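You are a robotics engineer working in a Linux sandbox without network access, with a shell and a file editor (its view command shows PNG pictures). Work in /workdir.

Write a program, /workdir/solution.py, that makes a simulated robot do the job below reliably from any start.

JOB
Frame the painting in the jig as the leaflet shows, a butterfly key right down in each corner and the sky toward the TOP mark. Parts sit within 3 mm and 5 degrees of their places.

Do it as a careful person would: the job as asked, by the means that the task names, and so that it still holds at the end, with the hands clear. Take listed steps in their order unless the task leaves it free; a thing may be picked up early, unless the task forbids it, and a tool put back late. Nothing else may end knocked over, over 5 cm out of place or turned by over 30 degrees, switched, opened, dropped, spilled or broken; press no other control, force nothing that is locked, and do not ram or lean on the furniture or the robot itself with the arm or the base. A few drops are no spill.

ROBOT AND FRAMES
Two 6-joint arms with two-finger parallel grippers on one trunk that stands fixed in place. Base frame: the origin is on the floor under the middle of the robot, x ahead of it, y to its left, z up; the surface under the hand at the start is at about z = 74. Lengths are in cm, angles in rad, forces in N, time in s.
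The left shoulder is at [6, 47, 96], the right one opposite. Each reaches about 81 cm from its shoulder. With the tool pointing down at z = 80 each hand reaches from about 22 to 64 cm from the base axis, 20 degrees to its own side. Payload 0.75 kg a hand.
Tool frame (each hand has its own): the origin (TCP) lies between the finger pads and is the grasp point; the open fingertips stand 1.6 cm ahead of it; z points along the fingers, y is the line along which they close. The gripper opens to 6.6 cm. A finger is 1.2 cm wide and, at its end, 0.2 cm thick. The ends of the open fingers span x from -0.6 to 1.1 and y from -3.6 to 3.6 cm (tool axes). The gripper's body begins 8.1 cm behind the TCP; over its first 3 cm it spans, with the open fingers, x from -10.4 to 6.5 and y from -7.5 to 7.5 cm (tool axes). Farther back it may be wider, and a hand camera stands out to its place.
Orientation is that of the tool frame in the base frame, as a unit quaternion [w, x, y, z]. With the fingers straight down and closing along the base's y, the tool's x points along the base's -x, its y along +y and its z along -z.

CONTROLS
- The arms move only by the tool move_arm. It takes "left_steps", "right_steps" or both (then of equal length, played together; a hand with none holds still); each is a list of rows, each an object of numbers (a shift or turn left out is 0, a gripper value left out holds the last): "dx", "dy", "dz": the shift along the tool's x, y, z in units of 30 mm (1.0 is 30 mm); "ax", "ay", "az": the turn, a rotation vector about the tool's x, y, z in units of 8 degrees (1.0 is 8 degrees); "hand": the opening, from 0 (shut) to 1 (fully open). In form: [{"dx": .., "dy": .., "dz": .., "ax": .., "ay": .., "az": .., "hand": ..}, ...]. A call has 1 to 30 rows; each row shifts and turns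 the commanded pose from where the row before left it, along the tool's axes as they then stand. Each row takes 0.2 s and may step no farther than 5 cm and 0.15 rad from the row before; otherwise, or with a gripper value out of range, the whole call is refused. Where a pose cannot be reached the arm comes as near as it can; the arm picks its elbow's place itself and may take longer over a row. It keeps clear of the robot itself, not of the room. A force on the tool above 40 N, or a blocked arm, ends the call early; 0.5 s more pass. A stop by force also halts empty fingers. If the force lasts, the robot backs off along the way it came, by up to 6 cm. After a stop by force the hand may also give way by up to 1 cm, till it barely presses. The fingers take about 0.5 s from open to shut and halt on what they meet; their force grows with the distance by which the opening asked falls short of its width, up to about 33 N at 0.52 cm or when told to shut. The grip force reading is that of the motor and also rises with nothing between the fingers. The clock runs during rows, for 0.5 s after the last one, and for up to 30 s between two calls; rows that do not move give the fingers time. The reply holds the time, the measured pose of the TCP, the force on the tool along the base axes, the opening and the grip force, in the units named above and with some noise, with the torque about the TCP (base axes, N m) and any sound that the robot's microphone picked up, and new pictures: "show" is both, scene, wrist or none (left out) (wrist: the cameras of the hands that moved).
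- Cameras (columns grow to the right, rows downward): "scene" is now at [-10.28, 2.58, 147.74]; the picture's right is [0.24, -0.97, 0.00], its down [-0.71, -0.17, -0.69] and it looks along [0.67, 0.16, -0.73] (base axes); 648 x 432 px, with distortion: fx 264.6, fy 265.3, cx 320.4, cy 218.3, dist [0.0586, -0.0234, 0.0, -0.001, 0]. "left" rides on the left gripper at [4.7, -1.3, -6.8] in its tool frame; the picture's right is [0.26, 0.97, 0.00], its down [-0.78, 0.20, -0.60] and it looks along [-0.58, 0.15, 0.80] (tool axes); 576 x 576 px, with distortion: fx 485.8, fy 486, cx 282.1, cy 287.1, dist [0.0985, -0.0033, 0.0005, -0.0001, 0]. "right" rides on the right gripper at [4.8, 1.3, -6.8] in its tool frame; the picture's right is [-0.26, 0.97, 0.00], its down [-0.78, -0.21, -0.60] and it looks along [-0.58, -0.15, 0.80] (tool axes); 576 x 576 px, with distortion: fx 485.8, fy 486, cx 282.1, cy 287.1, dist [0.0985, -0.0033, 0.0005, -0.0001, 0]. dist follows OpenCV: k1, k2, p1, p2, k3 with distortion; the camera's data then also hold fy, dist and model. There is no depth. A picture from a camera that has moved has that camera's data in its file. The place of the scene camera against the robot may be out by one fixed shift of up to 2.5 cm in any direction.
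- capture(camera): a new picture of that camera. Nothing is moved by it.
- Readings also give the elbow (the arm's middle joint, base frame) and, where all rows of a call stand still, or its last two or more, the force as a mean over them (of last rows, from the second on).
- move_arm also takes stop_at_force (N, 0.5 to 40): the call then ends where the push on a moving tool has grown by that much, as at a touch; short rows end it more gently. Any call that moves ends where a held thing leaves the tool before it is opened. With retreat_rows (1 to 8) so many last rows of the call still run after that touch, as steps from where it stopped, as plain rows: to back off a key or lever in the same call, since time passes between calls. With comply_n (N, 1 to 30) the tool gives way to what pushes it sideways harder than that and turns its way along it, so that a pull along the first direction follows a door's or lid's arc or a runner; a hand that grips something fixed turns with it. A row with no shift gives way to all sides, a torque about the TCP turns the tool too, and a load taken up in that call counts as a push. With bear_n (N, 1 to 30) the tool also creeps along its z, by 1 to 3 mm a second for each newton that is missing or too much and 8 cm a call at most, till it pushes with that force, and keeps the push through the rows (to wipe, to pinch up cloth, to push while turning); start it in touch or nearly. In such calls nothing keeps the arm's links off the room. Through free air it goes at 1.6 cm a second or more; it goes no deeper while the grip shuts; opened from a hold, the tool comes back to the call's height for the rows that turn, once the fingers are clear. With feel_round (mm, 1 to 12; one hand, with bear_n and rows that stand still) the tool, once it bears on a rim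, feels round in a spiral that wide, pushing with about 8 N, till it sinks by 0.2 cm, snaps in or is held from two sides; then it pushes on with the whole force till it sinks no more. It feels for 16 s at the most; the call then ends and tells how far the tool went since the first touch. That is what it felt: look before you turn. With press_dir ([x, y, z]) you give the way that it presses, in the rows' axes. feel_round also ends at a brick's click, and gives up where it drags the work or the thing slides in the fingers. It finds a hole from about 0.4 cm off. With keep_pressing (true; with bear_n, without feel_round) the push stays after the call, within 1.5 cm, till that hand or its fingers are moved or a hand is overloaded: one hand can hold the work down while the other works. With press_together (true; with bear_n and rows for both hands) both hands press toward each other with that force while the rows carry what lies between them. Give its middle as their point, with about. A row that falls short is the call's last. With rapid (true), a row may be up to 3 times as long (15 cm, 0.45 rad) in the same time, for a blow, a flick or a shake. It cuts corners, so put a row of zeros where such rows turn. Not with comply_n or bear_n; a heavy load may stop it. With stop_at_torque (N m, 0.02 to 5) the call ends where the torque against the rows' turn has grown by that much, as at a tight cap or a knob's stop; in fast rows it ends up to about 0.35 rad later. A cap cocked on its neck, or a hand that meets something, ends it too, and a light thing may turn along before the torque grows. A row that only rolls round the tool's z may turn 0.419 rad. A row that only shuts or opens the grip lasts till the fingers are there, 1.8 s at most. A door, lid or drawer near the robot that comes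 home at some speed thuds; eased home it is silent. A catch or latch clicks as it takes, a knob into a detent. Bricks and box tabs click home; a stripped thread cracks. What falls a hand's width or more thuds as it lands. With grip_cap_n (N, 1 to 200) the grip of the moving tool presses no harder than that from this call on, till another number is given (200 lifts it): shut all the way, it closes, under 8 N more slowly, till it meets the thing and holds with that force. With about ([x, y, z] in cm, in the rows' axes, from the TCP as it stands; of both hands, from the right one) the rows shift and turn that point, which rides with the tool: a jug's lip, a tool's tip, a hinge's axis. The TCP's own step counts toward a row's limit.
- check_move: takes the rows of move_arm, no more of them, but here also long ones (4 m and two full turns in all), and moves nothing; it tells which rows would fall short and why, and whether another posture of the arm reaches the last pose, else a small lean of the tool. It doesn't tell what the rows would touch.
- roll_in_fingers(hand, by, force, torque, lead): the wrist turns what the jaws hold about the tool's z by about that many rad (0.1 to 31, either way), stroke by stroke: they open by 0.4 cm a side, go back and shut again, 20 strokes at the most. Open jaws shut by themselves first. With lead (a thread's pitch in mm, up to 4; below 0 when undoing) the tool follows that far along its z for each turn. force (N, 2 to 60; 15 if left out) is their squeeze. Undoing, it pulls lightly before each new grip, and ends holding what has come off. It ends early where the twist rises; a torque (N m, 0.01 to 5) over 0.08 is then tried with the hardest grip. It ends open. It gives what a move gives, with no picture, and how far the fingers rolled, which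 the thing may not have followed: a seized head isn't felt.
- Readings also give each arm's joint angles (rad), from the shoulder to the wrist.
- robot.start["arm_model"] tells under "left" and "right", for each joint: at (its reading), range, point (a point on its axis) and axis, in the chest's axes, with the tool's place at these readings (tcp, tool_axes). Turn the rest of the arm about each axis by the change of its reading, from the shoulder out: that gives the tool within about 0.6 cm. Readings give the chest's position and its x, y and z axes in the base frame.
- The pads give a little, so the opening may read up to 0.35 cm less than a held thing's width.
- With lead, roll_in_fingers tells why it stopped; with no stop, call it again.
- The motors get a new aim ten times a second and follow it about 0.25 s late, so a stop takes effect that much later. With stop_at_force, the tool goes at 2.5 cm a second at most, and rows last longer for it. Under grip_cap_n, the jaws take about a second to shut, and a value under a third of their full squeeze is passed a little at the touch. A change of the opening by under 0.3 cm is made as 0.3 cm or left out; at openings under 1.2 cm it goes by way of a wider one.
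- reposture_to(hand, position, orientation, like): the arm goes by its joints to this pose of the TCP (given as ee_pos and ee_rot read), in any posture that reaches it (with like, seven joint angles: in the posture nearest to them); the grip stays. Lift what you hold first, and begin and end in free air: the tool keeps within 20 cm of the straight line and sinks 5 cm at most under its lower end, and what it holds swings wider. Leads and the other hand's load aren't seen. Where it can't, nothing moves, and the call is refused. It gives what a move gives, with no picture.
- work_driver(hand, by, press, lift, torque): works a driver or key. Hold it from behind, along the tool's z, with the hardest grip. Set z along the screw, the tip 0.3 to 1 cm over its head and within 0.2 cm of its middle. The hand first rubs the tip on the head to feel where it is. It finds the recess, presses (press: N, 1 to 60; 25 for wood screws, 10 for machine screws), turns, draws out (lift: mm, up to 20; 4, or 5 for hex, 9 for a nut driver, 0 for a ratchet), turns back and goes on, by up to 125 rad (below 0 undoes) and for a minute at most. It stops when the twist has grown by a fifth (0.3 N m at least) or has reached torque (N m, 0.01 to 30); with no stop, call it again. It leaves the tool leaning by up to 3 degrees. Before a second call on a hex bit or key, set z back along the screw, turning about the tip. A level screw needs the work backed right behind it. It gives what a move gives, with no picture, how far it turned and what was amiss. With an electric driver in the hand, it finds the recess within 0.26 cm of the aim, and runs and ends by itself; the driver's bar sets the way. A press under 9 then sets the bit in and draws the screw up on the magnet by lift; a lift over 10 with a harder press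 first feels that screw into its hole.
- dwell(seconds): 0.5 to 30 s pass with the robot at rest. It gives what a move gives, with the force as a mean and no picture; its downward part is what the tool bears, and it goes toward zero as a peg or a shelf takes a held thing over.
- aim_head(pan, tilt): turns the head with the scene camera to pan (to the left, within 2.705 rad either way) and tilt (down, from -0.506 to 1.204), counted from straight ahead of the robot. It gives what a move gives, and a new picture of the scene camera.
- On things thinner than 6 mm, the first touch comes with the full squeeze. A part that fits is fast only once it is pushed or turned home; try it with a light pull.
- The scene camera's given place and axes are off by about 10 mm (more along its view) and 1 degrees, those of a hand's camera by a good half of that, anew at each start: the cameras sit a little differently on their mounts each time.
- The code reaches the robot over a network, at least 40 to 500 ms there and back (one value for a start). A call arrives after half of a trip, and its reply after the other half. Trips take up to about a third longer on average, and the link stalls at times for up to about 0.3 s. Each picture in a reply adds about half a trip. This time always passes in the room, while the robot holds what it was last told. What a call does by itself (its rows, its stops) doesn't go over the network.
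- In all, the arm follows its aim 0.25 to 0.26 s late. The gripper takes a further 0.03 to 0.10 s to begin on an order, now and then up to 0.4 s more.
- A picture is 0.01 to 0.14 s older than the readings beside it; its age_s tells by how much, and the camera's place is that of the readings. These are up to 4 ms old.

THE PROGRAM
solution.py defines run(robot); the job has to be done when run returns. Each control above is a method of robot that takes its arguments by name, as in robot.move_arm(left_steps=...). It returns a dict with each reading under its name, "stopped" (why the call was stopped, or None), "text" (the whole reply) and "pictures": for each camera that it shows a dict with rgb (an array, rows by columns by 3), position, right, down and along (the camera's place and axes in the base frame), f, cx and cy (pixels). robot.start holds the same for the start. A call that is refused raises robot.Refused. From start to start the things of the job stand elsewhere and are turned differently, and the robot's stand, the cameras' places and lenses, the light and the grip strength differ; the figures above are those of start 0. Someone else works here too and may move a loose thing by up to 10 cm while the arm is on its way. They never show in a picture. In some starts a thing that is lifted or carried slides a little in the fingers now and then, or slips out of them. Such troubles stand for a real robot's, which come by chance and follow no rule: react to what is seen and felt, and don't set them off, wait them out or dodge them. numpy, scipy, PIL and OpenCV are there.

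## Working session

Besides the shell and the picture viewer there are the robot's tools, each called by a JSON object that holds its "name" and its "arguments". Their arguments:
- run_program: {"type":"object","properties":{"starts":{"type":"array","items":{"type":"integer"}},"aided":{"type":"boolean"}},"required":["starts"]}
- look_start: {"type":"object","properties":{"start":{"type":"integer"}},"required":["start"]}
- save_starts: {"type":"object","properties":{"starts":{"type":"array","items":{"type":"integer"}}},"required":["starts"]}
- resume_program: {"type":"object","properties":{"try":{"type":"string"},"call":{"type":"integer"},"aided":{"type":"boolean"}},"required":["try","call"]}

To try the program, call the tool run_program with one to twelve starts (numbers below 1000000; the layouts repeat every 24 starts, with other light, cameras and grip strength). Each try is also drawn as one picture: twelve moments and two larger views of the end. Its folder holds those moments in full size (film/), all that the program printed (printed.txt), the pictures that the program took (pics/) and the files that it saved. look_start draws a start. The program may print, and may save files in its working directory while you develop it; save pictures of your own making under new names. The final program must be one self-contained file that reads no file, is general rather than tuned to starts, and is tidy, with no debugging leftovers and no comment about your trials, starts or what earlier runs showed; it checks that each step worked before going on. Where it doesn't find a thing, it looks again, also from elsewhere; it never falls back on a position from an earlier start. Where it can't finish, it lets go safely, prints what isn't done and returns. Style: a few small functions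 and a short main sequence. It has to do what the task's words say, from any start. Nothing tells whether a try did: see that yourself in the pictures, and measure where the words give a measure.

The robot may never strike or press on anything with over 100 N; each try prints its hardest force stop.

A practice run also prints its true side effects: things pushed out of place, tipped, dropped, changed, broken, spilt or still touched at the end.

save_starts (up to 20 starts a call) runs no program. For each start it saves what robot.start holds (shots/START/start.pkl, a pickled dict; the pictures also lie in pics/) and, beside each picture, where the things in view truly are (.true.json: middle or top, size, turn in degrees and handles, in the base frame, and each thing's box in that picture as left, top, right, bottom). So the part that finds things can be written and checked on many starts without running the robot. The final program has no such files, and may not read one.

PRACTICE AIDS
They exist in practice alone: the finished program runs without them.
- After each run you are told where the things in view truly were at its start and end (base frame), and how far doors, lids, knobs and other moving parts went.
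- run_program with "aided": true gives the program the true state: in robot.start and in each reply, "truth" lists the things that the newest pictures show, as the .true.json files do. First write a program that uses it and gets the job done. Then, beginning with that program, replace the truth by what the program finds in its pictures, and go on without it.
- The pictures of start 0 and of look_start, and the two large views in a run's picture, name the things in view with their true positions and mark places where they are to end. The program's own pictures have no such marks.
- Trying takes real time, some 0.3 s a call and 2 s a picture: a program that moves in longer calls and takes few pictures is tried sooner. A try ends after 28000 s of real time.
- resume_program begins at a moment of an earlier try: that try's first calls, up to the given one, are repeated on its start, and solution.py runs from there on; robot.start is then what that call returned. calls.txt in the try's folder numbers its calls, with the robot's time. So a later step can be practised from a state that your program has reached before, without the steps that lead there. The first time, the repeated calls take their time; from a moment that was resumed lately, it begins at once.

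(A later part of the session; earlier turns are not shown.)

```bash
cd /workdir; cat src/c_vision.py src/d_kinematics.py src/e_finding.py
```

```text
# ---------------------------------------------------------------- matching shapes to pictures

Fit = namedtuple("Fit", "motion score count weight")
BINS = 8


class Picture:
    """A picture with its camera's pose (x right, y down, z ahead) and lens."""

    def __init__(self, data):
        self.rgb = np.asarray(data["rgb"])
        self.pose = shift(*data["position"])
        self.pose[:3, :3] = Rotation.from_matrix(
            np.array([data["right"], data["down"], data["along"]]).T).as_matrix()
        self.focal = np.array([data["f"], data.get("fy", data["f"])])
        self.middle = np.array([data["cx"], data["cy"]])
        self.dist = np.array(data.get("dist", np.zeros(5)), float)
        self.size = np.array(self.rgb.shape[1::-1])
        self.smooth = cv2.GaussianBlur(self.rgb.astype(np.float32), (0, 0), 0.8)
        self.tone = cv2.GaussianBlur(16 * np.sqrt(self.rgb.astype(np.float32)), (0, 0), 0.8)
        self.clear = np.ones(self.rgb.shape[:2], bool)
        self.maps = {}

    def project(self, points):
        local = (np.asarray(points, float) - self.pose[:3, 3]) @ self.pose[:3, :3]
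        x, y = np.moveaxis(local[..., :2] / np.maximum(local[..., 2:], 0.2), -1, 0)
        k1, k2, p1, p2, k3 = self.dist
        r = np.minimum(x * x + y * y, 2.5)
        gain = 1 + r * (k1 + r * (k2 + r * k3))
        bent = [x * gain + 2 * p1 * x * y + p2 * (r + 2 * x * x),
                y * gain + 2 * p2 * x * y + p1 * (r + 2 * y * y)]
        return np.stack(bent, -1) * self.focal + self.middle

    def on_plane(self, pixels, z):
        """Where the rays of these pixels meet the level plane at height z."""
        flat = (np.reshape(pixels, (-1, 1, 2)) - self.middle) / self.focal
        rays = np.c_[cv2.undistortPoints(flat, np.eye(3), self.dist)[:, 0], np.ones(len(flat))]
        rays = rays @ self.pose[:3, :3].T
        return self.pose[:3, 3] + rays * (z - self.pose[2, 3]) / np.minimum(rays[:, 2:], -1e-3)

    def shows(self, pixels, border=4, mask=True):
        inside = ((pixels >= border) & (pixels < self.size - border)).all(-1)
        u, v = np.moveaxis(np.clip(pixels, 0, self.size - 1).round().astype(int), -1, 0)
        return inside & (self.clear & mask)[v, u]

    def silhouette(self, bodies, grow=0):
        mask = np.zeros(self.clear.shape, np.uint8)
        for body in bodies:
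            for solid in body.shape.solids:
                pixels = np.clip(self.project(carry(body.pose, solid)), -4000, 4000)
                cv2.fillConvexPoly(mask, cv2.convexHull(pixels.round().astype(np.int32)), 1)
        return cv2.dilate(mask, np.ones((2 * grow + 1,) * 2, np.uint8)) > 0

    def edge_map(self, scale):
        """Edge strength (0 to 1) for each direction of the normal, in cells of `scale` pixels."""
        if scale not in self.maps and scale == 1:
            gx, gy = (cv2.Sobel(self.tone, cv2.CV_32F, *d, scale=0.25) for d in ((1, 0), (0, 1)))
            xx, xy, yy = (cv2.GaussianBlur((a * b).sum(2), (0, 0), 0.8)
                          for a, b in ((gx, gx), (gx, gy), (gy, gy)))
            double = np.arange(BINS, dtype=np.float32)[:, None, None] * (2 * np.pi / BINS)
            ridge = np.hypot(xx - yy, 2 * xy) + 1e-6
            facing = np.maximum((np.cos(double) * (xx - yy) + np.sin(double) * 2 * xy) / ridge, 0)
            self.maps[1] = facing ** 2 * (self.clear * ridge / (ridge + 250)).astype(np.float32)
        elif scale not in self.maps:
            self.maps[scale] = np.array([
                cv2.GaussianBlur(cv2.dilate(layer, np.ones((scale, scale), np.uint8))
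                                 [scale // 2::scale, scale // 2::scale], (0, 0), 0.7)
                for layer in self.edge_map(1)])
        return self.maps[scale]


class Outline:
    """The edge points of some bodies that one picture can show, evenly spread over it."""

    def __init__(self, picture, bodies, screens, motion):
        self.picture = picture
        bodies = [Body(b.shape, motion @ b.pose) for b in bodies]
        points = np.concatenate([carry(b.pose, b.shape.points) for b in bodies])
        tangents = np.concatenate([b.shape.tangents @ b.pose[:3, :3].T for b in bodies])
        pixels = picture.project(points)
        run = picture.project(points + 0.01 * tangents) - pixels
        length = norm(run, axis=1) + 1e-9
        keep = (np.diff(np.cumsum(length * 10) // 4, prepend=0) > 0) & picture.shows(pixels)
        for body in bodies + list(screens):
            back = inv(body.pose)
            keep[keep] = ~body.shape.hides(carry(back, picture.pose[:3, 3]), carry(back, points[keep]))
        self.points = carry(inv(motion), points[keep])
        self.normals = (run / length[:, None])[keep] @ np.array([[0, -1], [1, 0]])

    def linearise(self, motion, modes):
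        """Pixels after the motion, and how each mode (a twist) moves them."""
        points = carry(motion, self.points)
        pixels = self.picture.project(points)
        moved = points[:, None] + 1e-3 * (modes[:, :3] + np.cross(modes[:, 3:], points[:, None]))
        return pixels, (self.picture.project(moved) - pixels[:, None]) * 1e3

    def edges(self, pixels, window):
        """Offset along each normal to the best edge within the window, and its strength."""
        steps = np.arange(-window - 1, window + 1.01, 0.5)
        side = self.normals @ np.array([[0, 1], [-1, 0]])
        grid = pixels[:, None] + steps[:, None] * self.normals[:, None]
        profile = sum(cv2.remap(self.picture.tone, (grid + k * side[:, None]).astype(np.float32), None,
                                cv2.INTER_LINEAR) for k in (-2, -1, 0, 1, 2)) / 5
        slope = norm(profile[:, 2:] - profile[:, :-2], axis=2)
        before, here, after = slope[:, :-2], slope[:, 1:-1], slope[:, 2:]
        steps = steps[2:-2]
        peak = (here >= before) & (here >= after) & self.picture.shows(grid[:, 2:-2], 1)
        strength = peak * here ** 2 / (here ** 2 + 25)
        best = np.arange(len(pixels)), (strength * here ** 0.3 * np.exp(-(steps / window) ** 2)).argmax(1)
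        bend = np.minimum(before[best] - 2 * here[best] + after[best], -1e-6)
        return steps[best[1]] + np.clip(0.25 * (before[best] - after[best]) / bend, -0.3, 0.3), strength[best]


def coarse_guesses(outlines, modes, centre, spread):
    """The few most promising mixes of the modes round `centre`, by a search from coarse to fine."""
    parts = []
    motion = screw_of(centre, modes, outlines)
    for outline in outlines:
        few = slice(None, None, 1 + len(outline.points) * len(outlines) // 260)
        pixels, moves = outline.linearise(motion, modes)
        normals = outline.normals[few]
        bins = np.round(np.arctan2(normals[:, 1], normals[:, 0]) * BINS / np.pi).astype(int) % BINS
        parts.append((outline.picture, pixels[few], moves[few], normals, bins))
    across = np.concatenate([np.einsum("nkd,nd->nk", p[2], p[3]) for p in parts])
    firmness = across.T @ across / len(across)

    def scatter(shape, pixels):
        """Random mixes that move the edges by about so many pixels, and no more than the modes allow."""
        root = np.linalg.cholesky(inv(np.eye(len(modes)) + firmness / pixels ** 2))
        return RANDOM.normal(size=(*shape, len(modes))) @ root.T

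    def merit(mixes, scale):
        total = 0
        for picture, pixels, moves, _, bins in parts:
            layers = picture.edge_map(scale)
            cells = ((pixels + np.tensordot(mixes - centre, moves, (1, 1)) + 0.5) / scale).astype(int)
            u, v = np.moveaxis(np.clip(cells, 0, np.array(layers.shape[:0:-1]) - 1), -1, 0)
            total = total + (layers[bins, v, u] * ((u == cells[..., 0]) & (v == cells[..., 1]))).sum(1)
        return total / len(across) - 0.003 * (mixes ** 2).sum(1)

    reach = min(np.sqrt(np.trace(firmness)), 2 * spread)
    scales = [s for s in (8, 4, 2) if s < reach / 2.5] + [1]
    mixes = centre + 1.2 * scatter([int(np.clip(200 * reach, 400, 5000))], spread)
    mixes[0] = centre
    mixes = mixes[np.argsort(-merit(mixes, scales[0]))[:32]]
    for scale in np.repeat(scales, 3):
        tries = mixes[:, None] + scatter((len(mixes), 24), 0.6 * scale) * 0.8
        tries[:, 0] = mixes
        merits = merit(tries.reshape(-1, len(modes)), scale).reshape(len(mixes), -1)
        mixes = tries[np.arange(len(mixes)), merits.argmax(1)]
        mixes = mixes[np.argsort(-merits.max(1))[:max(8, int(len(mixes) * 0.9))]]
    distinct = [mixes[0]]
    for mix in mixes:
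        if min(np.std(across @ (mix - other)) for other in distinct) > 1.2:
            distinct.append(mix)
    return distinct[:3]


def polish(outlines, modes, mix, windows):
    """Robust least squares on the distances to the nearest edges."""
    for window in windows:
        motion = screw_of(mix, modes, outlines)
        slopes, offsets, strengths = [], [], []
        for outline in outlines:
            pixels, moves = outline.linearise(motion, np.eye(6))
            offset, strength = outline.edges(pixels, window)
            slopes.append(np.einsum("nkd,nd->nk", moves, outline.normals))
            offsets.append(offset)
            strengths.append(strength)
        slopes, offsets, strengths = map(np.concatenate, (slopes, offsets, strengths))
        across, step = slopes @ modes.T, np.zeros(len(mix))
        for _ in range(4):
            miss = offsets - across @ step
            weights = strengths / (1 + (miss / (0.3 * window)) ** 2) ** 2
            step = np.linalg.solve(across.T @ (across * weights[:, None]) + np.eye(len(mix)),
                                   across.T @ (weights * offsets) - mix)
        mix = mix + step
    score = np.mean(strengths * np.exp(-(miss / 1.0) ** 2))
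    return mix, score, slopes.T @ (slopes * weights[:, None])


def screw_of(mix, modes, outlines):
    twist = mix @ modes
    centre = np.concatenate([o.points for o in outlines]).mean(0)
    return screw(np.r_[twist[:3] + np.cross(twist[3:], centre), twist[3:]], centre)


def align(jobs, modes):
    """The rigid motion that lays bodies onto their edges in pictures.

    jobs: (picture, bodies to match, bodies that may hide them) for each picture.
    modes: twists of one standard deviation each, along which the motion is sought.
    """
    def outlines_after(motion):
        found = [Outline(*job, motion) for job in jobs]
        return [o for o in found if len(o.points) >= 8]

    best, best_merit = Fit(np.eye(4), 0.0, 0, np.zeros((6, 6))), -np.inf
    best_mix = np.zeros(len(modes))
    for spread in (1000, 10, 3):
        outlines = outlines_after(best.motion)
        if not outlines:
            break
        guesses = coarse_guesses(outlines, modes, best_mix, spread)
        guesses.append(polish(outlines, modes, guesses[0], (14, 12, 9, 6, 4) if spread > 3 else (5, 4))[0])
        for mix in guesses:
            seen = outlines_after(screw_of(mix, modes, outlines))
            if seen:
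                mix, score, weight = polish(seen, modes, mix, (3, 3, 2, 2, 1.5))
                if score - 0.003 * mix @ mix > best_merit:
                    best_merit, best_mix = score - 0.003 * mix @ mix, mix
                    best = Fit(screw_of(mix, modes, seen), score, sum(len(o.points) for o in seen), weight)
    return best


# ---------------------------------------------------------------- kinematics

UPPER_ARM, UPPER_ARM_OFFSET, FOREARM, HAND = 30.0, 5.955, 30.0, 19.98
LOWEST = np.array([-3.03, -1.8, 0.33, -3.03, 0.15, -3.035])
HIGHEST = np.array([3.03, 1.215, 3.08, 3.03, 2.18, 3.035])
MASSES = ((1, 0.8, (2, 0, 20.6)), (2, 0.32, (0, 0, 10.5)), (3, 0.41, (0, 0, -4.9)),
          (4, 0.115, (0, 0, 4.7)), (5, 0.84, (-1, 0, 11)))


def links(sign, q):
    """Poses of the six joints and of the tool; sign is 1 for the left arm, -1 for the right."""
    q = np.moveaxis(q, -1, 0)
    steps = [shift(6, 47 * sign, 96) @ turn(2, -sign * q[0]), turn(1, q[1]),
             shift(UPPER_ARM_OFFSET, 0, UPPER_ARM) @ turn(1, q[2]),
             shift(z=FOREARM) @ turn(2, -sign * q[3]), turn(1, q[4]),
             turn(2, -sign * q[5]), shift(z=HAND)]
    return list(itertools.accumulate(steps, np.matmul))


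def forward(sign, q):
    return links(sign, q)[-1]


def jacobian(sign, q, point=np.zeros(3)):
    """Shift of a point of the tool and turn of the tool, in the base axes, for each joint's turn."""
    *joints, tool = links(sign, q)
    axes = np.array([j[:3, 1] if i in (1, 2, 4) else -sign * j[:3, 2] for i, j in enumerate(joints)])
    levers = carry(tool, point) - np.array([j[:3, 3] for j in joints])
    return np.c_[np.cross(axes, levers), axes].T


def weight_torques(sign, q):
    """Torque of the arm's own weight on each joint, in N m."""
    *joints, tool = links(sign, q)
    torques = np.zeros(6)
    for link, mass, centre in MASSES:
        lift = jacobian(sign, q, carry(inv(tool) @ joints[link], centre))[2]
        torques[:link + 1] -= 0.0981 * mass * lift[:link + 1]
    return torques


def inverse(sign, tool):
    """Joint angles for a tool pose or a stack of them; not finite where it is out of reach."""
    wrist = tool[..., :3, 3] - HAND * tool[..., :3, 2] - [6, 47 * sign, 96]
    x, y, z = np.moveaxis(wrist, -1, 0)
    upper, offset = np.hypot(UPPER_ARM, UPPER_ARM_OFFSET), np.arctan2(UPPER_ARM_OFFSET, UPPER_ARM)
    cosine = ((wrist ** 2).sum(-1) - upper ** 2 - FOREARM ** 2) / (2 * upper * FOREARM)
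    bend = np.arccos(np.where(np.abs(cosine) <= 1, cosine, np.nan))
    lean = np.arctan2(np.hypot(x, y), z) - np.arctan2(FOREARM * np.sin(bend), upper + FOREARM * cosine)
    heading = np.arctan2(y, x)
    rest = turn(1, -lean - bend) @ turn(2, -heading) @ tool
    return np.stack([-sign * heading, lean - offset, bend + offset,
                     -sign * np.arctan2(rest[..., 1, 2], rest[..., 0, 2]),
                     np.arccos(np.clip(rest[..., 2, 2], -1, 1)),
                     -sign * np.arctan2(rest[..., 2, 1], -rest[..., 2, 0])], -1)


def within_limits(q, margin=0.0):
    return ((q >= LOWEST + margin) & (q <= HIGHEST - margin)).all(-1)


def pointing(heading, tilt):
    """Tool turned so that its camera looks toward `heading`, the fingers tilted that way."""
    return turn(2, heading) @ turn(1, np.pi - np.asarray(tilt))


# ---------------------------------------------------------------- finding things by their colours

# Colour as a multiple of the table's grey, and how far its log brightness and hue may stray.
COLOURS = {"walnut": ((0.6, 0.465, 0.4), 0.7, 0.25), "wood": ((1.4, 1.28, 1.05), 0.3, 0.22),
           "barn": ((1.33, 0.6, 0.6), 0.5, 0.45), "spruce": ((0.52, 0.74, 0.56), 0.55, 0.24),
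           "lawn": ((1.08, 1.2, 0.7), 0.4, 0.25), "sky": ((1.14, 1.28, 1.4), 0.3, 0.15)}
Kind = namedtuple("Kind", "name shape height cell turns patches")


def panel_kind(motif):
    return Kind(motif + " panel", PANEL, PANEL_HEIGHT, 0.4, 24, [
        (motif, 0.55, oblong(-3, 1.5, -1.8, 1.8)), ("lawn", 0.25, oblong(-5.7, -3.8, -2.7, 2.7)),
        ("sky", 0.2, oblong(3.8, 5.7, -2.7, 2.7))])


JIGS = Kind("jig", JIG, 0, 0.6, 48, [
    ("wood", 2.5, oblong(-11.1, 12.9, -11.1, 11.1)), ("wood", -1.9, oblong(-13.1, 14.9, -13.1, 13.1))])
RAILS = Kind("rail", RAIL, 1.3, 0.35, 36, [
    ("walnut", 1.8, [(-8.9, 0), (8.9, 0), (4.8, 4.1), (-4.8, 4.1)]),
    ("walnut", -1.5, [(-10.9, -0.9), (10.9, -0.9), (5.1, 5.0), (-5.1, 5.0)]),
    ("table", 0.5, oblong(-11, 11, -2.5, 6.5)), ("table", -0.3, oblong(-6, 6, 0.5, 3.5))])
KEYS = Kind("key", KEY, 1.3, 0.2, 1, [
    ("wood", 0.7, oblong(-0.4, 0.4, -0.4, 0.4)), ("wood", -1.2, oblong(-2.6, 2.6, -2.6, 2.6)),
    ("table", 0.7, oblong(-3, 3, -3, 3)), ("table", -0.7, oblong(-0.7, 0.7, -0.7, 0.7))])
BARNS, SPRUCES = panel_kind("barn"), panel_kind("spruce")


def against_table(picture):
    """Log colour of each pixel over the table's, which is taken from the plain grey pixels round it."""
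    colour = np.log(picture.smooth + 1)
    small = cv2.resize(colour, None, fx=0.25, fy=0.25, interpolation=cv2.INTER_AREA)
    light = small.mean(-1)
    pixels = np.stack(np.indices(light.shape)[::-1], -1) * 4 + 1.5
    x, y, _ = picture.on_plane(pixels, TABLE).T.reshape(3, *light.shape)
    plain = (small.std(-1) < 0.085) & (light > np.log(70)) & (norm(np.gradient(light), axis=0) < 0.035)
    plain &= picture.shows(pixels, 0) & (np.abs(x - 50) < 25) & (np.abs(y - 5) < 50)
    grey = np.median(small[plain], axis=0) if plain.sum() > 30 else np.full(3, np.log(150), np.float32)
    small -= grey
    plain &= (np.abs(small.mean(-1)) < 0.25) & (small.std(-1) < 0.035)
    weight = cv2.GaussianBlur(plain.astype(np.float32), (0, 0), 7)[..., None] + 0.005
    drift = cv2.GaussianBlur(small * plain[..., None], (0, 0), 7) / weight
    return colour - grey - cv2.resize(drift, colour.shape[1::-1])


def likeness(colours, name):
    """How well (0 to 1) log colours against the table's match a named colour."""
    def match(off, brightness, hue):
        light = off.mean(-1)
        miss = (light / brightness) ** 2 + ((off - light[..., None]) ** 2).sum(-1) / hue ** 2
        return (1 / (1 + miss ** 2)).astype(np.float32)

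    table = match(colours, np.where(colours.mean(-1) > 0, 0.14, 0.7), 0.1)
    if name == "table":
        return table
    ratio, brightness, hue = COLOURS[name]
    return (1 - table) * match(colours - np.log(ratio), brightness, hue)


def spot(picture, kind, area, extent, known=(), floor=TABLE, most=6):
    """Likely poses of a kind of thing in an area (x0, x1, y0, y1), as (score, pose), best first.

    What lies outside the table's extent, or behind known bodies, counts neither way.
    """
    half = int(max(norm(outline, axis=1).max() for *_, outline in kind.patches) / kind.cell) + 1
    xs, ys = (np.arange(low - half * kind.cell, high + half * kind.cell, kind.cell)
              for low, high in (area[:2], area[2:]))
    grid = np.stack(np.broadcast_arrays(xs[None], ys[:, None], floor + kind.height), -1)
    pixels = picture.project(grid)
    valid = (picture.shows(pixels, 1, ~picture.silhouette(known, 1)) & lookup(extent, grid)).astype(np.float32)
    colours = cv2.remap(against_table(picture), pixels.astype(np.float32), None, cv2.INTER_LINEAR)
    maps = {colour: valid * likeness(colours, colour) for colour, *_ in kind.patches}
    yaws = np.arange(kind.turns) * 2 * np.pi / kind.turns
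    scores = np.zeros((kind.turns, len(ys) - 2 * half, len(xs) - 2 * half), np.float32)
    for i, yaw in enumerate(yaws):
        for n, (colour, weight, outline) in enumerate(kind.patches):
            corners = carry(turn(2, yaw), level(outline, 0))[:, :2] / kind.cell + half
            patch = cv2.fillConvexPoly(np.zeros((2 * half + 1,) * 2, np.float32),
                                       (corners * 16).round().astype(np.int32), 1, shift=4)
            seen, total = (cv2.matchTemplate(m, patch / patch.sum(), cv2.TM_CCORR)
                           for m in (valid, maps[colour]))
            scores[i] += weight * total / np.maximum(seen, 0.6) - (n == 0) * (seen < 0.4)
    found, best = [], scores.max(0)
    for _ in range(most):
        v, u = np.unravel_index(best.argmax(), best.shape)
        pose = planar(xs[u + half], ys[v + half], floor, yaws[scores[:, v, u].argmax()])
        found.append((best[v, u], pose))
        best[kind.shape.gap(carry(inv(pose), grid[half:-half, half:-half])) < 1.8] = -9
    return found
```

```bash
cd /workdir; cat src/f_arm.py src/g_maps.py
```

```text
# ---------------------------------------------------------------- the arms

OPEN = 6.6
DROOP = np.array([0, 2.3, 2.7, 8, 7, 0]) * 1e-3       # rad that a joint gives for each N m of weight
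STICK = np.array([3.5, 13, 9, 3.8, 3.3, 6.3]) * 1e-3  # rad by which friction holds a joint back
BRISK = np.array([3, 9, 9, 4, 7, 4]) * 1e-3           # rad for each cm at which a joint turns steadily
RUN_UP = 2.5
STIFFNESS = np.array([100, 245, 250, 48, 110, 20])    # N m for each rad
USUAL_WEIGHT = np.array([0, 8.5, 4, 0, 0, 0])
# What the readings miss, by its usual size: each joint's zero, its give under weight, the shoulder's
# place, the tool's place on the wrist, and a part for each joint that passes with the posture.
ZERO, GIVE, SHOULDER, WRIST, PASSING = slice(6), slice(6, 12), slice(12, 15), slice(15, 21), slice(21, 27)
ERRORS = np.r_[np.full(6, 1.6 * DEG), np.array([0, 0.15, 0.4, 1, 1, 0]) * DEG, 2.5, 2.5, 0.3,
               np.full(3, 0.15), np.full(3, 0.3 * DEG), np.array([0.08, 0.08, 0.1, 0.2, 0.2, 0.2]) * DEG]


class Trouble(Exception):
    """A step did not work out."""


class Arm:
    """One arm with its camera. It learns from pictures where its tool truly is."""

    def __init__(self, robot, side):
        self.robot, self.side, self.sign = robot, side, 1 if side == "left" else -1
        self.error, self.doubt = np.zeros(len(ERRORS)), np.diag(ERRORS ** 2)
        reply = robot.dwell(seconds=0.5)
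        self.q = self.angles(reply)
        self.read(reply)
        self.aim = self.q - DROOP * weight_torques(self.sign, self.q)
        self.heading = np.zeros(6)
        self.mount = self.given_mount = inv(forward(self.sign, self.q)) @ self.capture().pose
        self.held = self.grip = None

    def angles(self, reply):
        """The joint readings, which are coarse, refined by the reading of the tool's pose."""
        q, pose = np.delete(reply[self.side + "_joint angles"], 2), shift(*reply[self.side + "_ee_pos"])
        pose[:3, :3] = Rotation.from_quat(np.roll(reply[self.side + "_ee_rot"], -1)).as_matrix()
        weights = np.repeat([0.06, 1], 3)
        slopes = jacobian(self.sign, q) * weights[:, None]
        return q + np.linalg.solve(slopes.T @ slopes + np.eye(6),
                                   slopes.T @ (weights * between(forward(self.sign, q), pose)))

    def read(self, reply):
        self.track(self.angles(reply))
        self.gap, self.force = reply[self.side + "_finger_gap"], np.array(reply[self.side + "_contact_force"])

    def track(self, q):
        keep = np.ones(len(ERRORS))
        keep[PASSING] = np.exp(-norm(q - self.q) / 0.4 - 0.03)
        self.error = self.error * keep
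        self.doubt = self.doubt * np.outer(keep, keep) + np.diag((1 - keep ** 2) * ERRORS ** 2)
        self.q = q

    # ---- where the tool truly is

    def tool(self, q=None, error=None):
        q, e = self.q if q is None else q, self.error if error is None else error
        q = q + e[ZERO] + e[PASSING] + e[GIVE] * (weight_torques(self.sign, q) - USUAL_WEIGHT)
        return shift(*e[SHOULDER]) @ forward(self.sign, q) @ screw(e[WRIST])

    def rough_tools(self, q):
        e = self.error
        return shift(*e[SHOULDER]) @ forward(self.sign, q + e[ZERO]) @ screw(e[WRIST])

    def rough_joints(self, tools):
        e = self.error
        return inverse(self.sign, shift(*-e[SHOULDER]) @ tools @ inv(screw(e[WRIST]))) - e[ZERO]

    def joints(self, tool):
        """The readings at which the tool truly has a pose."""
        q = self.rough_joints(tool) - self.error[PASSING]
        if np.isfinite(q).all():
            q = q - self.error[GIVE] * (weight_torques(self.sign, q) - USUAL_WEIGHT)
        if not within_limits(q):
            raise Trouble(f"the {self.side} hand cannot reach there")
        return q

    def sensitivity(self):
        """The tool's twist about the base origin for each of the errors."""
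        tool = self.tool()
        steps = [twist_of(tool, self.tool(error=self.error + 1e-5 * e)) for e in np.eye(len(ERRORS))]
        return np.array(steps).T * 1e5

    def modes(self):
        """Twists by which the tool may be off."""
        slopes, floor = self.sensitivity(), wobble(self.tool(), 0.05, 0.2 * DEG)
        return np.linalg.cholesky(2 * slopes @ self.doubt @ slopes.T + floor.T @ floor).T

    def learn(self, fit, loose=np.zeros((0, 6))):
        """Take in a fit to this hand's picture. Along the loose modes the things may be off, not the hand."""
        weight = fit.weight / (1 + fit.count / 25)
        pull = loose @ weight
        weight = weight - pull.T @ np.linalg.solve(pull @ loose.T + np.eye(len(loose)), pull)
        slopes, tool = self.sensitivity(), self.tool()
        gain = self.doubt @ slopes.T @ np.linalg.solve(
            np.eye(6) + weight @ slopes @ self.doubt @ slopes.T, weight)
        self.error = self.error + gain @ twist_of(tool, inv(fit.motion) @ tool)
        self.doubt = self.doubt - gain @ slopes @ self.doubt
        self.doubt = (self.doubt + self.doubt.T) / 2

    # ---- moving

    def send(self, aims, gap=None):
        """Command these joint angles, one a row."""
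        poses = forward(self.sign, np.array([self.aim, *aims]))
        rows = []
        for step in inv(poses[:-1]) @ poses[1:]:
            values = np.r_[step[:3, 3] / 3, Rotation.from_matrix(step[:3, :3]).as_rotvec() / (8 * DEG)]
            rows.append(dict(zip(("dx", "dy", "dz", "ax", "ay", "az"), values.tolist())))
        if gap is not None:
            rows[0]["hand"] = float(np.clip(gap / OPEN, 0, 1))
        for first in range(0, len(rows), 30):
            try:
                reply = self.robot.move_arm(**{self.side + "_steps": rows[first:first + 30]}, show="none")
            except self.robot.Refused as refusal:
                raise Trouble(f"a move was refused: {refusal}") from None
            self.read(reply)
            self.aim = aims[first:first + 30][-1]
            if reply["stopped"] or "short by" in reply["text"]:
                self.regain()
                raise Trouble(f"the {self.side} arm was stopped: {reply['stopped'] or 'out of reach'}")

    def regain(self):
        """Make the commanded pose known again, where the arm stands."""
        self.aim, self.heading = self.q - DROOP * weight_torques(self.sign, self.q), np.zeros(6)
        pose = forward(self.sign, self.aim)
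        try:
            self.read(self.robot.reposture_to(
                hand=self.side, position=pose[:3, 3].tolist(), like=np.insert(self.aim, 2, 0).tolist(),
                orientation=np.roll(Rotation.from_matrix(pose[:3, :3]).as_quat(), 1).tolist()))
        except self.robot.Refused:
            pass

    def follow(self, waypoints, stride=4.0, gap=None):
        """Go through joint readings in rows of `stride` cm, leading each joint by its droop and friction."""
        aims, last = [self.aim], self.q
        for q in waypoints:
            self.heading = np.where(np.abs(q - last) > 0.002, np.sign(q - last), self.heading)
            lead = self.heading * STICK - DROOP * weight_torques(self.sign, q)
            aims += spaced(self.sign, aims[-1], last + lead, 4.0)
            aims += spaced(self.sign, aims[-1], q + lead, stride)
            last = q
        self.send(aims[1:] + aims[-1:], gap)

    def slide(self, tool, stride=1.0, gap=None):
        """Take the tool to a pose in a roughly straight line."""
        start = self.tool()
        twist = between(start, tool)
        count = 1 + int(norm(twist[:3]) / 2)
        self.follow([self.joints(screw(twist * (i + 1) / count, start[:3, 3]) @ start) for i in range(count)],
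                    stride, gap)

    def bear(self, point, force):
        """Press straight down with a point of the tool for a moment, by aiming beyond it."""
        rest, push = self.aim, -0.01 * force * jacobian(self.sign, self.q, point)[2] / STIFFNESS
        self.send([rest + share * push for share in (0.2, 0.4, 0.6, 0.8, 1, 1, 1)])
        self.send([rest + share * push for share in (0.6, 0.2, 0, 0)])

    def fingers_to(self, gap):
        self.send([self.aim] * 4, gap)

    def capture(self):
        return Picture(self.robot.capture(camera=self.side)["pictures"][self.side])

    def look(self):
        """A picture from this hand, with its fingers masked out."""
        picture = self.capture()
        self.track(inverse(self.sign, picture.pose @ inv(self.given_mount)))
        return self.place_camera(picture)

    def place_camera(self, picture):
        tool = self.tool()
        picture.pose = tool @ self.mount
        picture.clear = ~picture.silhouette(fingers(tool, self.gap), 5)
        return picture

    def find_mount(self):
        """Measure how the camera sits on the gripper, from the fingers that it shows."""
        for gaps in ((3.5, OPEN), (2.5, 5, OPEN), (4.2, OPEN)):
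            jobs = []
            for gap in gaps:
                self.fingers_to(gap)
                picture = self.look()
                picture.pose, picture.clear[:] = self.mount, True
                jobs.append((picture, fingers(np.eye(4), self.gap), []))
            fit = align(jobs, wobble(self.mount, 0.55, 0.5 * DEG))
            if fit.score > 0.6:
                break
        self.mount = inv(fit.motion) @ self.mount


class Glide:
    """A straight run of the fingertips to a pose, during which every joint keeps turning its own way.

    Friction then holds each joint back by the same amount every time, and that amount is learnt and led.
    `goal` is a function that gives the tool's pose at the end, by the newest knowledge.
    """

    def __init__(self, arm, goal, way):
        q, spins = arm.joints(goal()), RANDOM.normal(size=(4000, 3)) * 0.5 * DEG
        twists = np.c_[np.tile(way / norm(way), (len(spins), 1)), spins]
        rates = np.linalg.solve(jacobian(arm.sign, q, TIP), twists.T).T
        costs = 3 * (np.maximum(1 - np.abs(rates) / BRISK, 0) ** 2).sum(1) + norm(spins / DEG, axis=1) ** 2
        best = (costs + 9 * ~within_limits(q - 6 * rates, 0.03)).argmin()
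        self.arm, self.goal, self.twist, self.ways = arm, goal, twists[best], np.sign(rates[best])
        self.lead = self.ways * STICK

    def pose(self, short):
        """The tool's pose so far short of the goal."""
        goal = self.goal()
        return screw(-self.twist * np.repeat([short, min(short, 4.5)], 3), carry(goal, TIP)) @ goal

    def aim_for(self, q):
        return q + self.lead - DROOP * weight_torques(self.arm.sign, q)

    def to(self, short, gap=None):
        """Stop so far short of the goal, after backing off for a run-up if there is no room for one."""
        arm, q = self.arm, self.arm.joints(self.pose(short))
        if ((q - arm.q) * self.ways / BRISK).min() < 0.3:
            back = arm.joints(self.pose(short + RUN_UP))
            arm.follow([back], 1.5)
        else:
            back = arm.q
        aims = spaced(arm.sign, arm.aim, self.aim_for(back), 4.0)
        self.run(aims + spaced(arm.sign, aims[-1], self.aim_for(q), 0.7), gap)
        self.lead = self.lead + 0.9 * (q - arm.q)

    def on(self, short, beyond=0.0):
        """Go on from a stop to the goal, or aim beyond it where that ends in a touch."""
        arm = self.arm
        end = self.pose(self.miss(short)[1] / self.twist[2] - beyond if self.twist[2] else -beyond)
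        step = arm.joints(end) - arm.joints(self.pose(short))
        self.run(spaced(arm.sign, arm.aim, arm.aim + step, 0.25))

    def run(self, aims, gap=None):
        self.arm.heading = self.ways
        self.arm.send(aims + aims[-1:] * 2, gap)

    def miss(self, short, points=TIP[None]):
        """How far, at worst, some points of the tool are beside where they should be, and how far above."""
        off = carry(self.arm.tool(), points) - carry(self.pose(short), points)
        above = off[:, 2].mean()
        if self.twist[2]:
            off -= above * self.twist[:3] / self.twist[2]
        return norm(off[:, :2], axis=1).max(), above


def twist_of(start, end):
    """The twist about the base origin that takes one pose to another near it."""
    step = between(start, end)
    return np.r_[step[:3] - np.cross(step[3:], start[:3, 3]), step[3:]]


def spaced(sign, start, end, stride):
    """Joint angles from start (left out) to end, close enough to each other for one row."""
    poses = forward(sign, start + np.outer(np.linspace(0, 1, 21), end - start))
    turns = Rotation.from_matrix(poses[:-1, :3, :3].transpose(0, 2, 1) @ poses[1:, :3, :3]).magnitude()
    count = 1 + int(20 * max(norm(np.diff(poses[:, :3, 3], axis=0), axis=1).max() / stride, turns.max() / 0.135))
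    return list(start + np.outer(np.arange(1, count + 1) / count, end - start))


# ---------------------------------------------------------------- maps of the bench

CELL = 0.25
CORNER = np.array([0.0, -70.0])
GRID = np.stack(np.meshgrid(np.arange(0, 100, CELL), np.arange(-70, 70, CELL)), -1)
WORKTOP = (20, 86, -54, 56)


def disc(radius):
    return cv2.getStructuringElement(cv2.MORPH_ELLIPSE, (2 * int(round(radius)) + 1,) * 2)


def over_grid(picture, mask, z):
    """A mask of pixels, read at each point of the grid at some height."""
    pixels = picture.project(np.dstack([GRID, np.full(GRID.shape[:2], z)]))
    return cv2.remap(mask.astype(np.uint8), pixels.astype(np.float32), None, cv2.INTER_NEAREST)


def large_patches(mask, least):
    _, labels, stats, _ = cv2.connectedComponentsWithStats(mask.astype(np.uint8), connectivity=4)
    return np.isin(labels, 1 + np.flatnonzero(stats[1:, 4] > least))


def bare_table(picture):
    """Mask of the pixels of the scene picture that show the table, with the shaded gaps between slats."""
    colours = against_table(picture)
    grey = cv2.morphologyEx((likeness(colours, "table") > 0.62).astype(np.uint8), cv2.MORPH_OPEN, disc(1))
    timber = ((colours[..., 0] - colours[..., 2] > 0.35) & (colours[..., 0] > 0)).astype(np.uint8)
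    return large_patches(grey | cv2.morphologyEx(timber, cv2.MORPH_BLACKHAT, disc(5)), 1000)


def table_extent(picture):
    bare = over_grid(picture, bare_table(picture), TABLE) * (GRID[..., 0] > 22)
    box = cv2.minAreaRect(cv2.findNonZero(large_patches(bare, 0.03 * bare.sum()).astype(np.uint8)))
    return cv2.fillConvexPoly(np.zeros_like(bare), cv2.boxPoints(box).round().astype(np.int32), 1) > 0


def obstacle_heights(picture, extent, known):
    """Heights of whatever else stands on the table.

    A thing is taken to reach as high as the picture shows no table behind the line up from its foot.
    """
    other = (~bare_table(picture) & ~picture.silhouette(known, 4)).astype(np.uint8)
    other = large_patches(cv2.morphologyEx(other, cv2.MORPH_OPEN, disc(2)), 170)
    standing = cv2.erode(extent.astype(np.uint8), disc(2 / CELL))
    heights = np.zeros(extent.shape, np.float32)
    for z in np.arange(0, 28, 0.7):
        standing &= over_grid(picture, other, TABLE + z)
        heights += 0.7 * standing
    heights = cv2.morphologyEx(heights, cv2.MORPH_OPEN, disc(2))
    heights[GRID[..., 0] < 22] = 4
    heights[norm(np.abs(GRID) - [6, 47], axis=-1) < 13] = 22
    return TABLE + cv2.dilate(heights, disc(1 / CELL))


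def lookup(table, points):
    u, v = np.moveaxis(np.nan_to_num((points[..., :2] - CORNER) / CELL).round().astype(int), -1, 0)
    return table[np.clip(v, 0, table.shape[0] - 1), np.clip(u, 0, table.shape[1] - 1)]


def raised(heights, bodies, margin):
    """A height map with some bodies added, each grown sideways by the margin."""
    layer = np.zeros_like(heights)
    solids = [carry(body.pose, solid) for body in bodies for solid in body.shape.solids]
    for solid in sorted(solids, key=lambda s: s[:, 2].max()):
        corners = ((solid[:, :2] - CORNER) / CELL * 16).round().astype(np.int32)
        cv2.fillConvexPoly(layer, cv2.convexHull(corners), solid[:, 2].max(), shift=4)
    return np.maximum(heights, cv2.dilate(layer, disc(margin / CELL)))
```

```bash
cd /workdir; cat src/h_bench.py src/i_plan.py
```

```text
# ---------------------------------------------------------------- the job and what is known of it

SEEN, GLIMPSED = 0.35, 1.5  # how far off a loose part may be when a hand camera, or only the head, has seen it

# Where a part goes, in the jig's frame; its offsets from there at the last look and when it is let go;
# the rails that it rests on.
Place = namedtuple("Place", "name kind pose way rails")


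def rail_place(name, quarter):
    along_blocks, between_mitres = [(0, -0.02, 1.05), (0, -0.07, 0)], [(0, -0.36, 2.0), (0, 0.03, 0)]
    return Place(name, RAILS, turn(2, quarter * np.pi / 2) @ shift(y=-HALF),
                 along_blocks if quarter % 2 else between_mitres, ())


def key_place(name, angle, *rails):
    pose = turn(2, angle * DEG) @ planar(HALF * np.sqrt(2) - SOCKET_FROM_TIP, 0, SOCKET_FLOOR, np.pi / 2)
    return Place(name, KEYS, pose, [(0, 0, 1.37), (0, 0, 0.5)], rails)


TOP, BOTTOM, LEFT, RIGHT = FRAME = (rail_place("top rail", 1), rail_place("bottom rail", 3),
                                    rail_place("left rail", 2), rail_place("right rail", 0))
PLACES = [*FRAME,
          key_place("top right key", -45, TOP, RIGHT), key_place("top left key", 45, TOP, LEFT),
          key_place("bottom right key", -135, BOTTOM, RIGHT), key_place("bottom left key", 135, BOTTOM, LEFT),
          Place("barn panel", BARNS, shift(0, 3, LEDGE_TOP), [(0, 0, 1.2), (0, 0, 0.1)], FRAME),
          Place("spruce panel", SPRUCES, shift(0, -3, LEDGE_TOP), [(0, -0.03, 1.2), (0, 0.02, 0.65)], FRAME)]


class Part:
    """A rail, key or panel. `doubt` is how far off its pose may be."""

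    def __init__(self, kind, pose, doubt):
        self.kind, self.shape, self.pose, self.doubt = kind, kind.shape, pose, doubt

    def play(self, doubt, rise=0.0):
        """Twists by which it may lie elsewhere on its floor, or be lifted off it."""
        return wobble(self.pose, [doubt, doubt, rise], np.array([rise, rise, doubt]) * 0.6 / max(self.shape.radius, 2.5))


class Bench:
    """The arms, the jig, the parts and what else stands about."""

    def __init__(self, robot):
        self.robot = robot
        self.arms = [Arm(robot, "left"), Arm(robot, "right")]
        self.jig, self.extent, self.head_fix = None, None, np.eye(4)
        self.obstacles = np.full(GRID.shape[:2], TABLE + 16, np.float32)
        self.loose, self.fitted, self.lost_at = [], {}, np.zeros(2)

    def fixed(self):
        return [self.jig, *self.fitted.values()] if self.jig else []

    def bodies(self, without=None):
        return [body for body in self.fixed() + self.loose if body is not without]

    def missing(self, kind):
        """How many parts of a kind are not accounted for."""
        known = [*self.fitted.values(), *(part for part in self.loose if part.doubt <= SEEN)]
        return sum(place.kind is kind for place in PLACES) - sum(part.kind is kind for part in known)

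    def lose(self, part):
        """Keep of a part only the hint where it last was."""
        self.lost_at = part.pose[:2, 3]
        self.loose = [other for other in self.loose if other is not part]
        self.loose.append(Part(part.kind, flattened(part.pose, TABLE), GLIMPSED))

    def goal(self, place):
        """Where a part belongs, given how the jig and the rails under it lie."""
        frames = [self.fitted[rail.name].pose @ inv(rail.pose) for rail in place.rails] or [self.jig.pose]
        return flattened(np.mean(frames, axis=0) @ place.pose, self.jig.pose[2, 3] + place.pose[2, 3])

    def room(self, without=None):
        """Height maps with a tight, an easy and a wide margin round everything."""
        obstacles = self.obstacles.copy()
        for part in self.loose:
            if part.doubt <= SEEN:
                obstacles[raised(np.zeros_like(obstacles), [part], 1.3) > 0] = TABLE
        heights = raised(obstacles, self.bodies(without), 0)
        return [cv2.dilate(heights, disc(margin / CELL)) for margin in (0.25, 0.75, 2)]


def flattened(pose, z):
    return planar(pose[0, 3], pose[1, 3], z, yaw_of(pose))


def apart(a, b):
    return norm(a[:2, 3] - b[:2, 3])


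# ---------------------------------------------------------------- looking with a hand

MATCH = 0.42  # least score of a true match


def matches(fit, least=MATCH):
    return fit.score > least and fit.count >= 20


def in_sight(picture, body, border=4):
    """The share of a body that lies within a picture."""
    return picture.shows(picture.project(carry(body.pose, body.shape.points)), border).mean()


def in_hand(arm):
    if arm.held:
        arm.held.pose = arm.tool() @ arm.grip
    return [arm.held] if arm.held else []


def check_grip(arm, picture):
    """Measure how the held part sits in the fingers."""
    pinch = arm.tool() @ shift(TIP[0], 0, 1.2)
    for play in (1, 4):
        modes = wobble(pinch, [0.2 * play, 0.06, 0.12 * play], np.array([1, 2 * play, 1]) * DEG)
        fit = align([(picture, in_hand(arm), [])], modes)
        if matches(fit):
            arm.grip = inv(arm.tool()) @ fit.motion @ arm.held.pose
            return


def check_hand(bench, arm, picture):
    """Measure where the hand is from the jig and the fitted parts, and then where the fitted rails lie."""
    fit = align([(picture, bench.fixed(), bench.loose + in_hand(arm))], arm.modes())
    if not matches(fit, 0.36) or fit.count < 40:
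        return False
    arm.learn(fit)
    arm.place_camera(picture)
    for part in bench.fitted.values():
        if part.kind is RAILS and in_sight(picture, part) > 0.2:
            fit = align([(picture, [part], bench.bodies(part) + in_hand(arm))], part.play(0.1))
            if matches(fit) and fit.count > 60:
                part.pose = fit.motion @ part.pose
    return True


def stands_out(picture, body, others):
    """Whether a picture shows a body in a warmer colour than the table, and no timber round about it."""
    colours = against_table(picture)
    warmth, free = colours[..., 0] - colours[..., 2], picture.clear & ~picture.silhouette(others, 3)
    around = picture.silhouette([body], 12) & ~picture.silhouette([body], 5) & free
    return (np.median(warmth[picture.silhouette([body]) & picture.clear]) > 0.03
            and (warmth[around] > 0.14).sum() <= 0.25 * around.sum())


def check_part(bench, arm, picture, part, starts=(np.eye(4),)):
    """Measure where a loose part lies, trying it in some ways. Its floor tells the hand's height too."""
    def attempt(start):
        guess = Part(part.kind, part.pose @ start, part.doubt)
        modes = np.r_[arm.modes(), guess.play(part.doubt)]
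        return align([(picture, [guess], bench.bodies(part))], modes), guess

    fit, guess = max(map(attempt, starts), key=lambda pair: pair[0].score)
    if not matches(fit) or part.kind is KEYS and not (
            matches(fit, 0.5) and stands_out(picture, Body(KEY, fit.motion @ guess.pose), bench.bodies(part))):
        return False
    seen = inv(picture.pose) @ fit.motion @ guess.pose
    arm.learn(fit, guess.play(2 * part.doubt, 0.02))
    part.pose, part.doubt = flattened(arm.place_camera(picture).pose @ seen, part.pose[2, 3]), SEEN
    return True


def observe(bench, arm):
    """Take a picture with a hand and learn from it how that hand and its load stand."""
    picture = arm.look()
    if arm.held:
        check_grip(arm, picture)
    picture.sees_jig = check_hand(bench, arm, picture)
    in_hand(arm)
    return picture


# ---------------------------------------------------------------- room for the hand

BODY = np.array([(x, y, -8.1) for x in (-2.5, 2.5) for y in (-7.5, -4, 0, 4, 7.5)]
                + [(x, y, z) for y in (-3, 0, 3) for x, z in (
                    (3.6, -4.85), (6.5, -6), (6.5, -8.5), (-6, -8.6), (-9.5, -9.6), (-10.4, -11.1))]
                + [(4.5 * np.cos(a), 4.5 * np.sin(a), z) for z in (-13, -17, -21) for a in np.arange(6) * np.pi / 3])
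LIFT = np.array([0, -1, 0, 0, 1, 0]) / 55  # joint turns that raise the tool by about 1 cm


def finger_points(gap):
    tip, root = FINGER.solids[0][:4], FINGER.solids[0][4:]
    blade = np.concatenate([tip + share * (root - tip) for share in (0, 0.1, 0.2, 0.35, 0.6, 1)])
    blade = np.r_[blade, [tip.mean(0)]] + [0, gap / 2, 0]
    return np.r_[blade, blade * [1, -1, 1]]


def over(heights, tools, points):
    """For each tool pose, the least height of some points of the tool over a map."""
    placed = points @ tools[..., :3, :3].swapaxes(-1, -2) + tools[..., None, :3, 3]
    return (placed[..., 2] - lookup(heights, placed)).min(-1)


def forearm_over(heights, arm, q, tools):
    elbow = links(arm.sign, q)[2][..., :3, 3] + arm.error[SHOULDER]
    wrist = tools[..., :3, 3] - HAND * tools[..., :3, 2]
    line = wrist[..., None, :] + np.linspace(0, 1, 9)[:, None] * (elbow - wrist)[..., None, :]
    placed = np.concatenate([line + side for side in ([3, 0, -4], [0, 3, -4], [0, -3, -4])], -2)
    return (placed[..., 2] - lookup(heights, placed)).min(-1)


def awkwardness(arm, room, tools, gap):
    """How hard each tool pose is to reach and how cramped it is; infinite where it cannot be had."""
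    tight, easy, wide = room
    q = arm.rough_joints(tools)
    possible = within_limits(q, 0.07) & (q[..., 2] > 0.45) & (q[..., 4] > 0.35)
    q, tools, blades = q[possible], tools[possible], finger_points(gap)
    body = np.minimum(over(wide, tools, BODY), forearm_over(wide, arm, q, tools))
    cost = (np.maximum(0.85 - q[:, 2], 0) * 7 + np.maximum(0.7 - q[:, 4], 0) * 5 + np.maximum(np.abs(q[:, 5]) - 2.8, 0) * 4
            + np.maximum(2 - body, 0) + 1.5 * (over(easy, tools, blades) < 0.05))
    costs = np.full(possible.shape, np.inf)
    costs[possible] = np.where((body > 0.3) & (over(tight, tools, blades) > 0.05), cost, np.inf)
    return costs


def park_pose(arm):
    return inverse(arm.sign, shift(26, 50 * arm.sign, 102) @ pointing(0, 0))


def travel(bench, arm, q, gap=None):
    """Go to joint readings, lifted as far as things on the way ask for, with the other arm parked."""
    for other in bench.arms:
        if other is not arm and np.abs(other.q - park_pose(other)).max() > 0.1:
            route(bench, other, park_pose(other))
    route(bench, arm, q, gap)


def route(bench, arm, q, gap=None):
    tight, _, wide = bench.room()
    points = np.r_[BODY, finger_points(arm.gap), finger_points(arm.gap if gap is None else gap)]
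    if arm.held:
        points = np.r_[points, carry(arm.grip, arm.held.shape.points[::8])]

    def risk(stops):
        if not within_limits(stops[1:3]).all():
            return np.inf
        path = np.concatenate([np.linspace(a, b, n) for a, b, n in zip(stops, stops[1:], (4, 40, 4))])
        tools = arm.rough_tools(path)
        near = np.minimum(over(wide, tools, points), forearm_over(wide, arm, path, tools))
        return (np.clip(1.5 - near[4:-4], 0, 4).sum() + 10 * np.clip(-over(tight, tools, points), 0, 2).sum()
                + 0.03 * (norm(stops[1] - stops[0]) + norm(stops[3] - stops[2])) / norm(LIFT))

    lifts = (0, 2, 4, 7, 11, 16, 24)
    stops = min((np.array([arm.q, arm.q + up * LIFT, q + down * LIFT, q]) for up in lifts for down in lifts), key=risk)
    arm.follow([stops[i] for i in (1, 2, 3) if (stops[i] != stops[i - 1]).any()], 3.0 if arm.held else 4.2, gap)


def vantage(bench, point, distance, arms, unlike=None):
    """An arm and joint readings from which its camera has a good view of a point."""
    headings, tilts = (v.ravel() for v in np.meshgrid(np.arange(0, 360, 20) * DEG, np.array([-30, -20, -10, 0, 10]) * DEG))
    room, choices = bench.room(), []
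    for arm in arms:
        tools = shift(*point) @ pointing(headings, tilts) @ shift(*-carry(arm.mount @ turn(0, 7 * DEG), [0, 0, distance]))
        q = np.nan_to_num(arm.rough_joints(tools))
        costs = awkwardness(arm, room, tools, OPEN) + (tilts / DEG + 30) / 25 + 0.3 * np.abs(q - arm.q).sum(1)
        costs += 0.3 * np.clip(8 - over(cv2.dilate(room[2], disc(4 / CELL)), tools, np.r_[BODY, finger_points(OPEN)]), 0, 10)
        if unlike is not None:
            costs += 4 * np.maximum(1 - np.abs(q - unlike).max(1) / 1.3, 0)
        choices.append((costs.min(), arm, q[costs.argmin()]))
    cost, arm, q = min(choices, key=lambda choice: choice[0])
    if not np.isfinite(cost):
        raise Trouble("no hand gets a view of that spot")
    return arm, q


# ---------------------------------------------------------------- grips and routes

# The tool's pose in the part's frame, the width gripped, the opening on the way in, and what speaks against it.
Grip = namedtuple("Grip", "tool width opening cost")
SIGHT = np.array([-0.29, 0, 0.96])  # coming in along this axis of the tool, the camera keeps its target in view


def grips_across(heading, y, offsets, low, width, opening, cost=0.0):
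    """Grips that close across a heading, the lower corner of the fingertips at a height."""
    grips = []
    for x, flip, tilt in itertools.product(offsets, (0, np.pi), (-40, -35, -30, -24, -18, -10, 0, 10, 20, 28, 35)):
        lean = tilt * DEG
        tool = (planar(x, y, low + 0.5 * abs(np.sin(lean)), heading + flip) @ shift(0.3 * np.tan(lean))
                @ pointing(0, lean) @ shift(*-TIP))
        grips.append(Grip(tool, width, opening, cost + (tilt / 32) ** 2 + max(tilt + 10, 0) / 14 + abs(x) / 4))
    return grips


GRIPS = {RAILS.name: grips_across(0, RAIL_FACE / 2, (-4.6, -1.4, 0, 1.4, 4.6), 1.0, RAIL_FACE, 4.1),
         KEYS.name: grips_across(0, 0, (0,), 0.85, 1.0, 2.4) + grips_across(np.pi / 2, 0, (0,), 0.85, 2.17, 3.3, 0.5),
         BARNS.name: grips_across(0, 0, (-3, -1.5, 0, 1.5, 3), 1.1, 5.85, OPEN),
         SPRUCES.name: grips_across(0, 0, (-1.5, 0, 1.5), 1.48, 5.85, OPEN)}


def backed_off(tools, rise):
    """Tool poses drawn back along the line of sight until they are higher by `rise`."""
    way = tools[..., :3, :3] @ SIGHT
    moved = tools.copy()
    moved[..., :3, 3] += way * rise / way[..., 2:]
    return moved


def picking_costs(arm, room, pose, grips):
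    costs = np.zeros(len(grips))
    for opening in {grip.opening for grip in grips}:
        some = np.array([grip.opening == opening for grip in grips])
        tools = pose @ np.array([grip.tool for grip in grips])[some]
        lows = [tools, backed_off(tools, 1), backed_off(tools, 2), shift(z=3) @ tools]
        costs[some] = np.maximum(awkwardness(arm, room, np.array(lows), opening).max(0),
                                 awkwardness(arm, room, np.array([backed_off(tools, r) for r in (3.2, 6.5)]), OPEN).max(0))
    return costs


def putting_costs(arm, room, pose, way, grips):
    costs = np.zeros(len(grips))
    stops = np.array([pose @ shift(*offset) for offset in (np.add(way[0], (0, 0, 3.3)), *way)])
    for width in {grip.width for grip in grips}:
        some = np.array([grip.width == width for grip in grips])
        tools = stops[:, None] @ np.array([grip.tool for grip in grips])[some]
        costs[some] = awkwardness(arm, room, tools, width + 0.6).max(0)
    return costs


def variants(place):
    """Ways to put a part down at its place, each with what speaks against it.

    A key goes in either way round. The top rail may lie askew, with one tip near its corner, to be pushed home.
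    """
    ways = [(0, place)]
    if place.kind is KEYS:
        ways.append((0, place._replace(pose=place.pose @ turn(2, np.pi))))
    if place is TOP or place is BOTTOM:
        for end, angle in itertools.product((1, -1), (12, 17, 22, 27, 32)):
            askew = shift(end * (HALF - 0.3), 0.35) @ turn(2, -end * angle * DEG) @ shift(-end * HALF)
            ways.append((1.5 + angle / 12, place._replace(pose=place.pose @ askew, way=SET_DOWN)))
    return ways


def stopovers(bench, part, room):
    """Free spots on the table where a part can be put down and gripped anew, in random order."""
    spots = np.array([planar(x, y, TABLE, yaw * DEG) for x in np.arange(27, 66, 2.0)
                      for y in np.arange(-36, 37, 2.0) for yaw in range(0, 360, 15)])
    corners = np.concatenate(part.shape.solids)
    outline = np.r_[part.shape.points[::10], corners] * [1, 1, 0]
    off_table = cv2.dilate(np.where(bench.extent, 0, 99).astype(np.float32), disc(2 / CELL))
    free = np.maximum(cv2.dilate(room[1], disc(0.75 / CELL)), off_table)
    spots = spots[over(free, spots, outline[::4]) > -0.1]
    spots = spots[over(free, spots, outline) > -0.1]
    return [Place("table", part.kind, pose, SET_DOWN, ()) for pose in inv(bench.jig.pose) @ RANDOM.permutation(spots)[:600]]


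SET_DOWN = [(0, 0, 1.0), (0, 0, 0)]
DETOUR = 3.0  # what speaks against putting a part down on the way


def legs(bench, part, place, detours):
    """Possible next legs of a part's way, straight home or by way of the table, as (cost, part, arm, grip, place)."""
    grips, room = GRIPS[part.kind.name], bench.room(without=part)
    own = np.array([grip.cost for grip in grips])
    picks, puts = [own + picking_costs(arm, room, part.pose, grips) for arm in bench.arms], []
    for arm, pick_costs in zip(bench.arms, picks):
        ways = [(extra + putting_costs(arm, room, bench.goal(way), way.way, grips), way) for extra, way in variants(place)]
        puts.append(own + np.min([costs for costs, _ in ways], axis=0))
        for costs, way in ways:
            yield (pick_costs + costs).min(), part, arm, grips[(pick_costs + costs).argmin()], way
    for stop in stopovers(bench, part, room)[:detours * np.isfinite(np.min(picks))]:
        pose = bench.goal(stop)
        second = min((costs + picking_costs(arm, room, pose, grips)).min() for arm, costs in zip(bench.arms, puts))
        for arm, pick_costs in zip(bench.arms, picks):
            first = pick_costs + putting_costs(arm, room, pose, stop.way, grips)
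            yield first.min() + min(second, 99) + DETOUR, part, arm, grips[first.argmin()], stop


def plan(bench, parts, place):
    """The part, arm, grip and place of the best next leg."""
    for detours, good_enough in ((0, 7), (250, np.inf)):
        cost, *leg = min((leg for part in parts for leg in legs(bench, part, place, detours)), key=lambda leg: leg[0])
        if cost < good_enough:
            return leg
    raise Trouble(f"no hand can get at the {place.kind.name}")


def set_aside(bench, arm):
    """The nearest free spot on the table where an arm can put down what it holds."""
    room, grip = bench.room(), Grip(inv(arm.grip), arm.gap, OPEN, 0)
    stops = stopovers(bench, arm.held, room)[:600]
    return min(stops, key=lambda stop: putting_costs(arm, room, bench.goal(stop), stop.way, [grip])[0]
               + 0.05 * apart(bench.goal(stop), arm.tool()))
```

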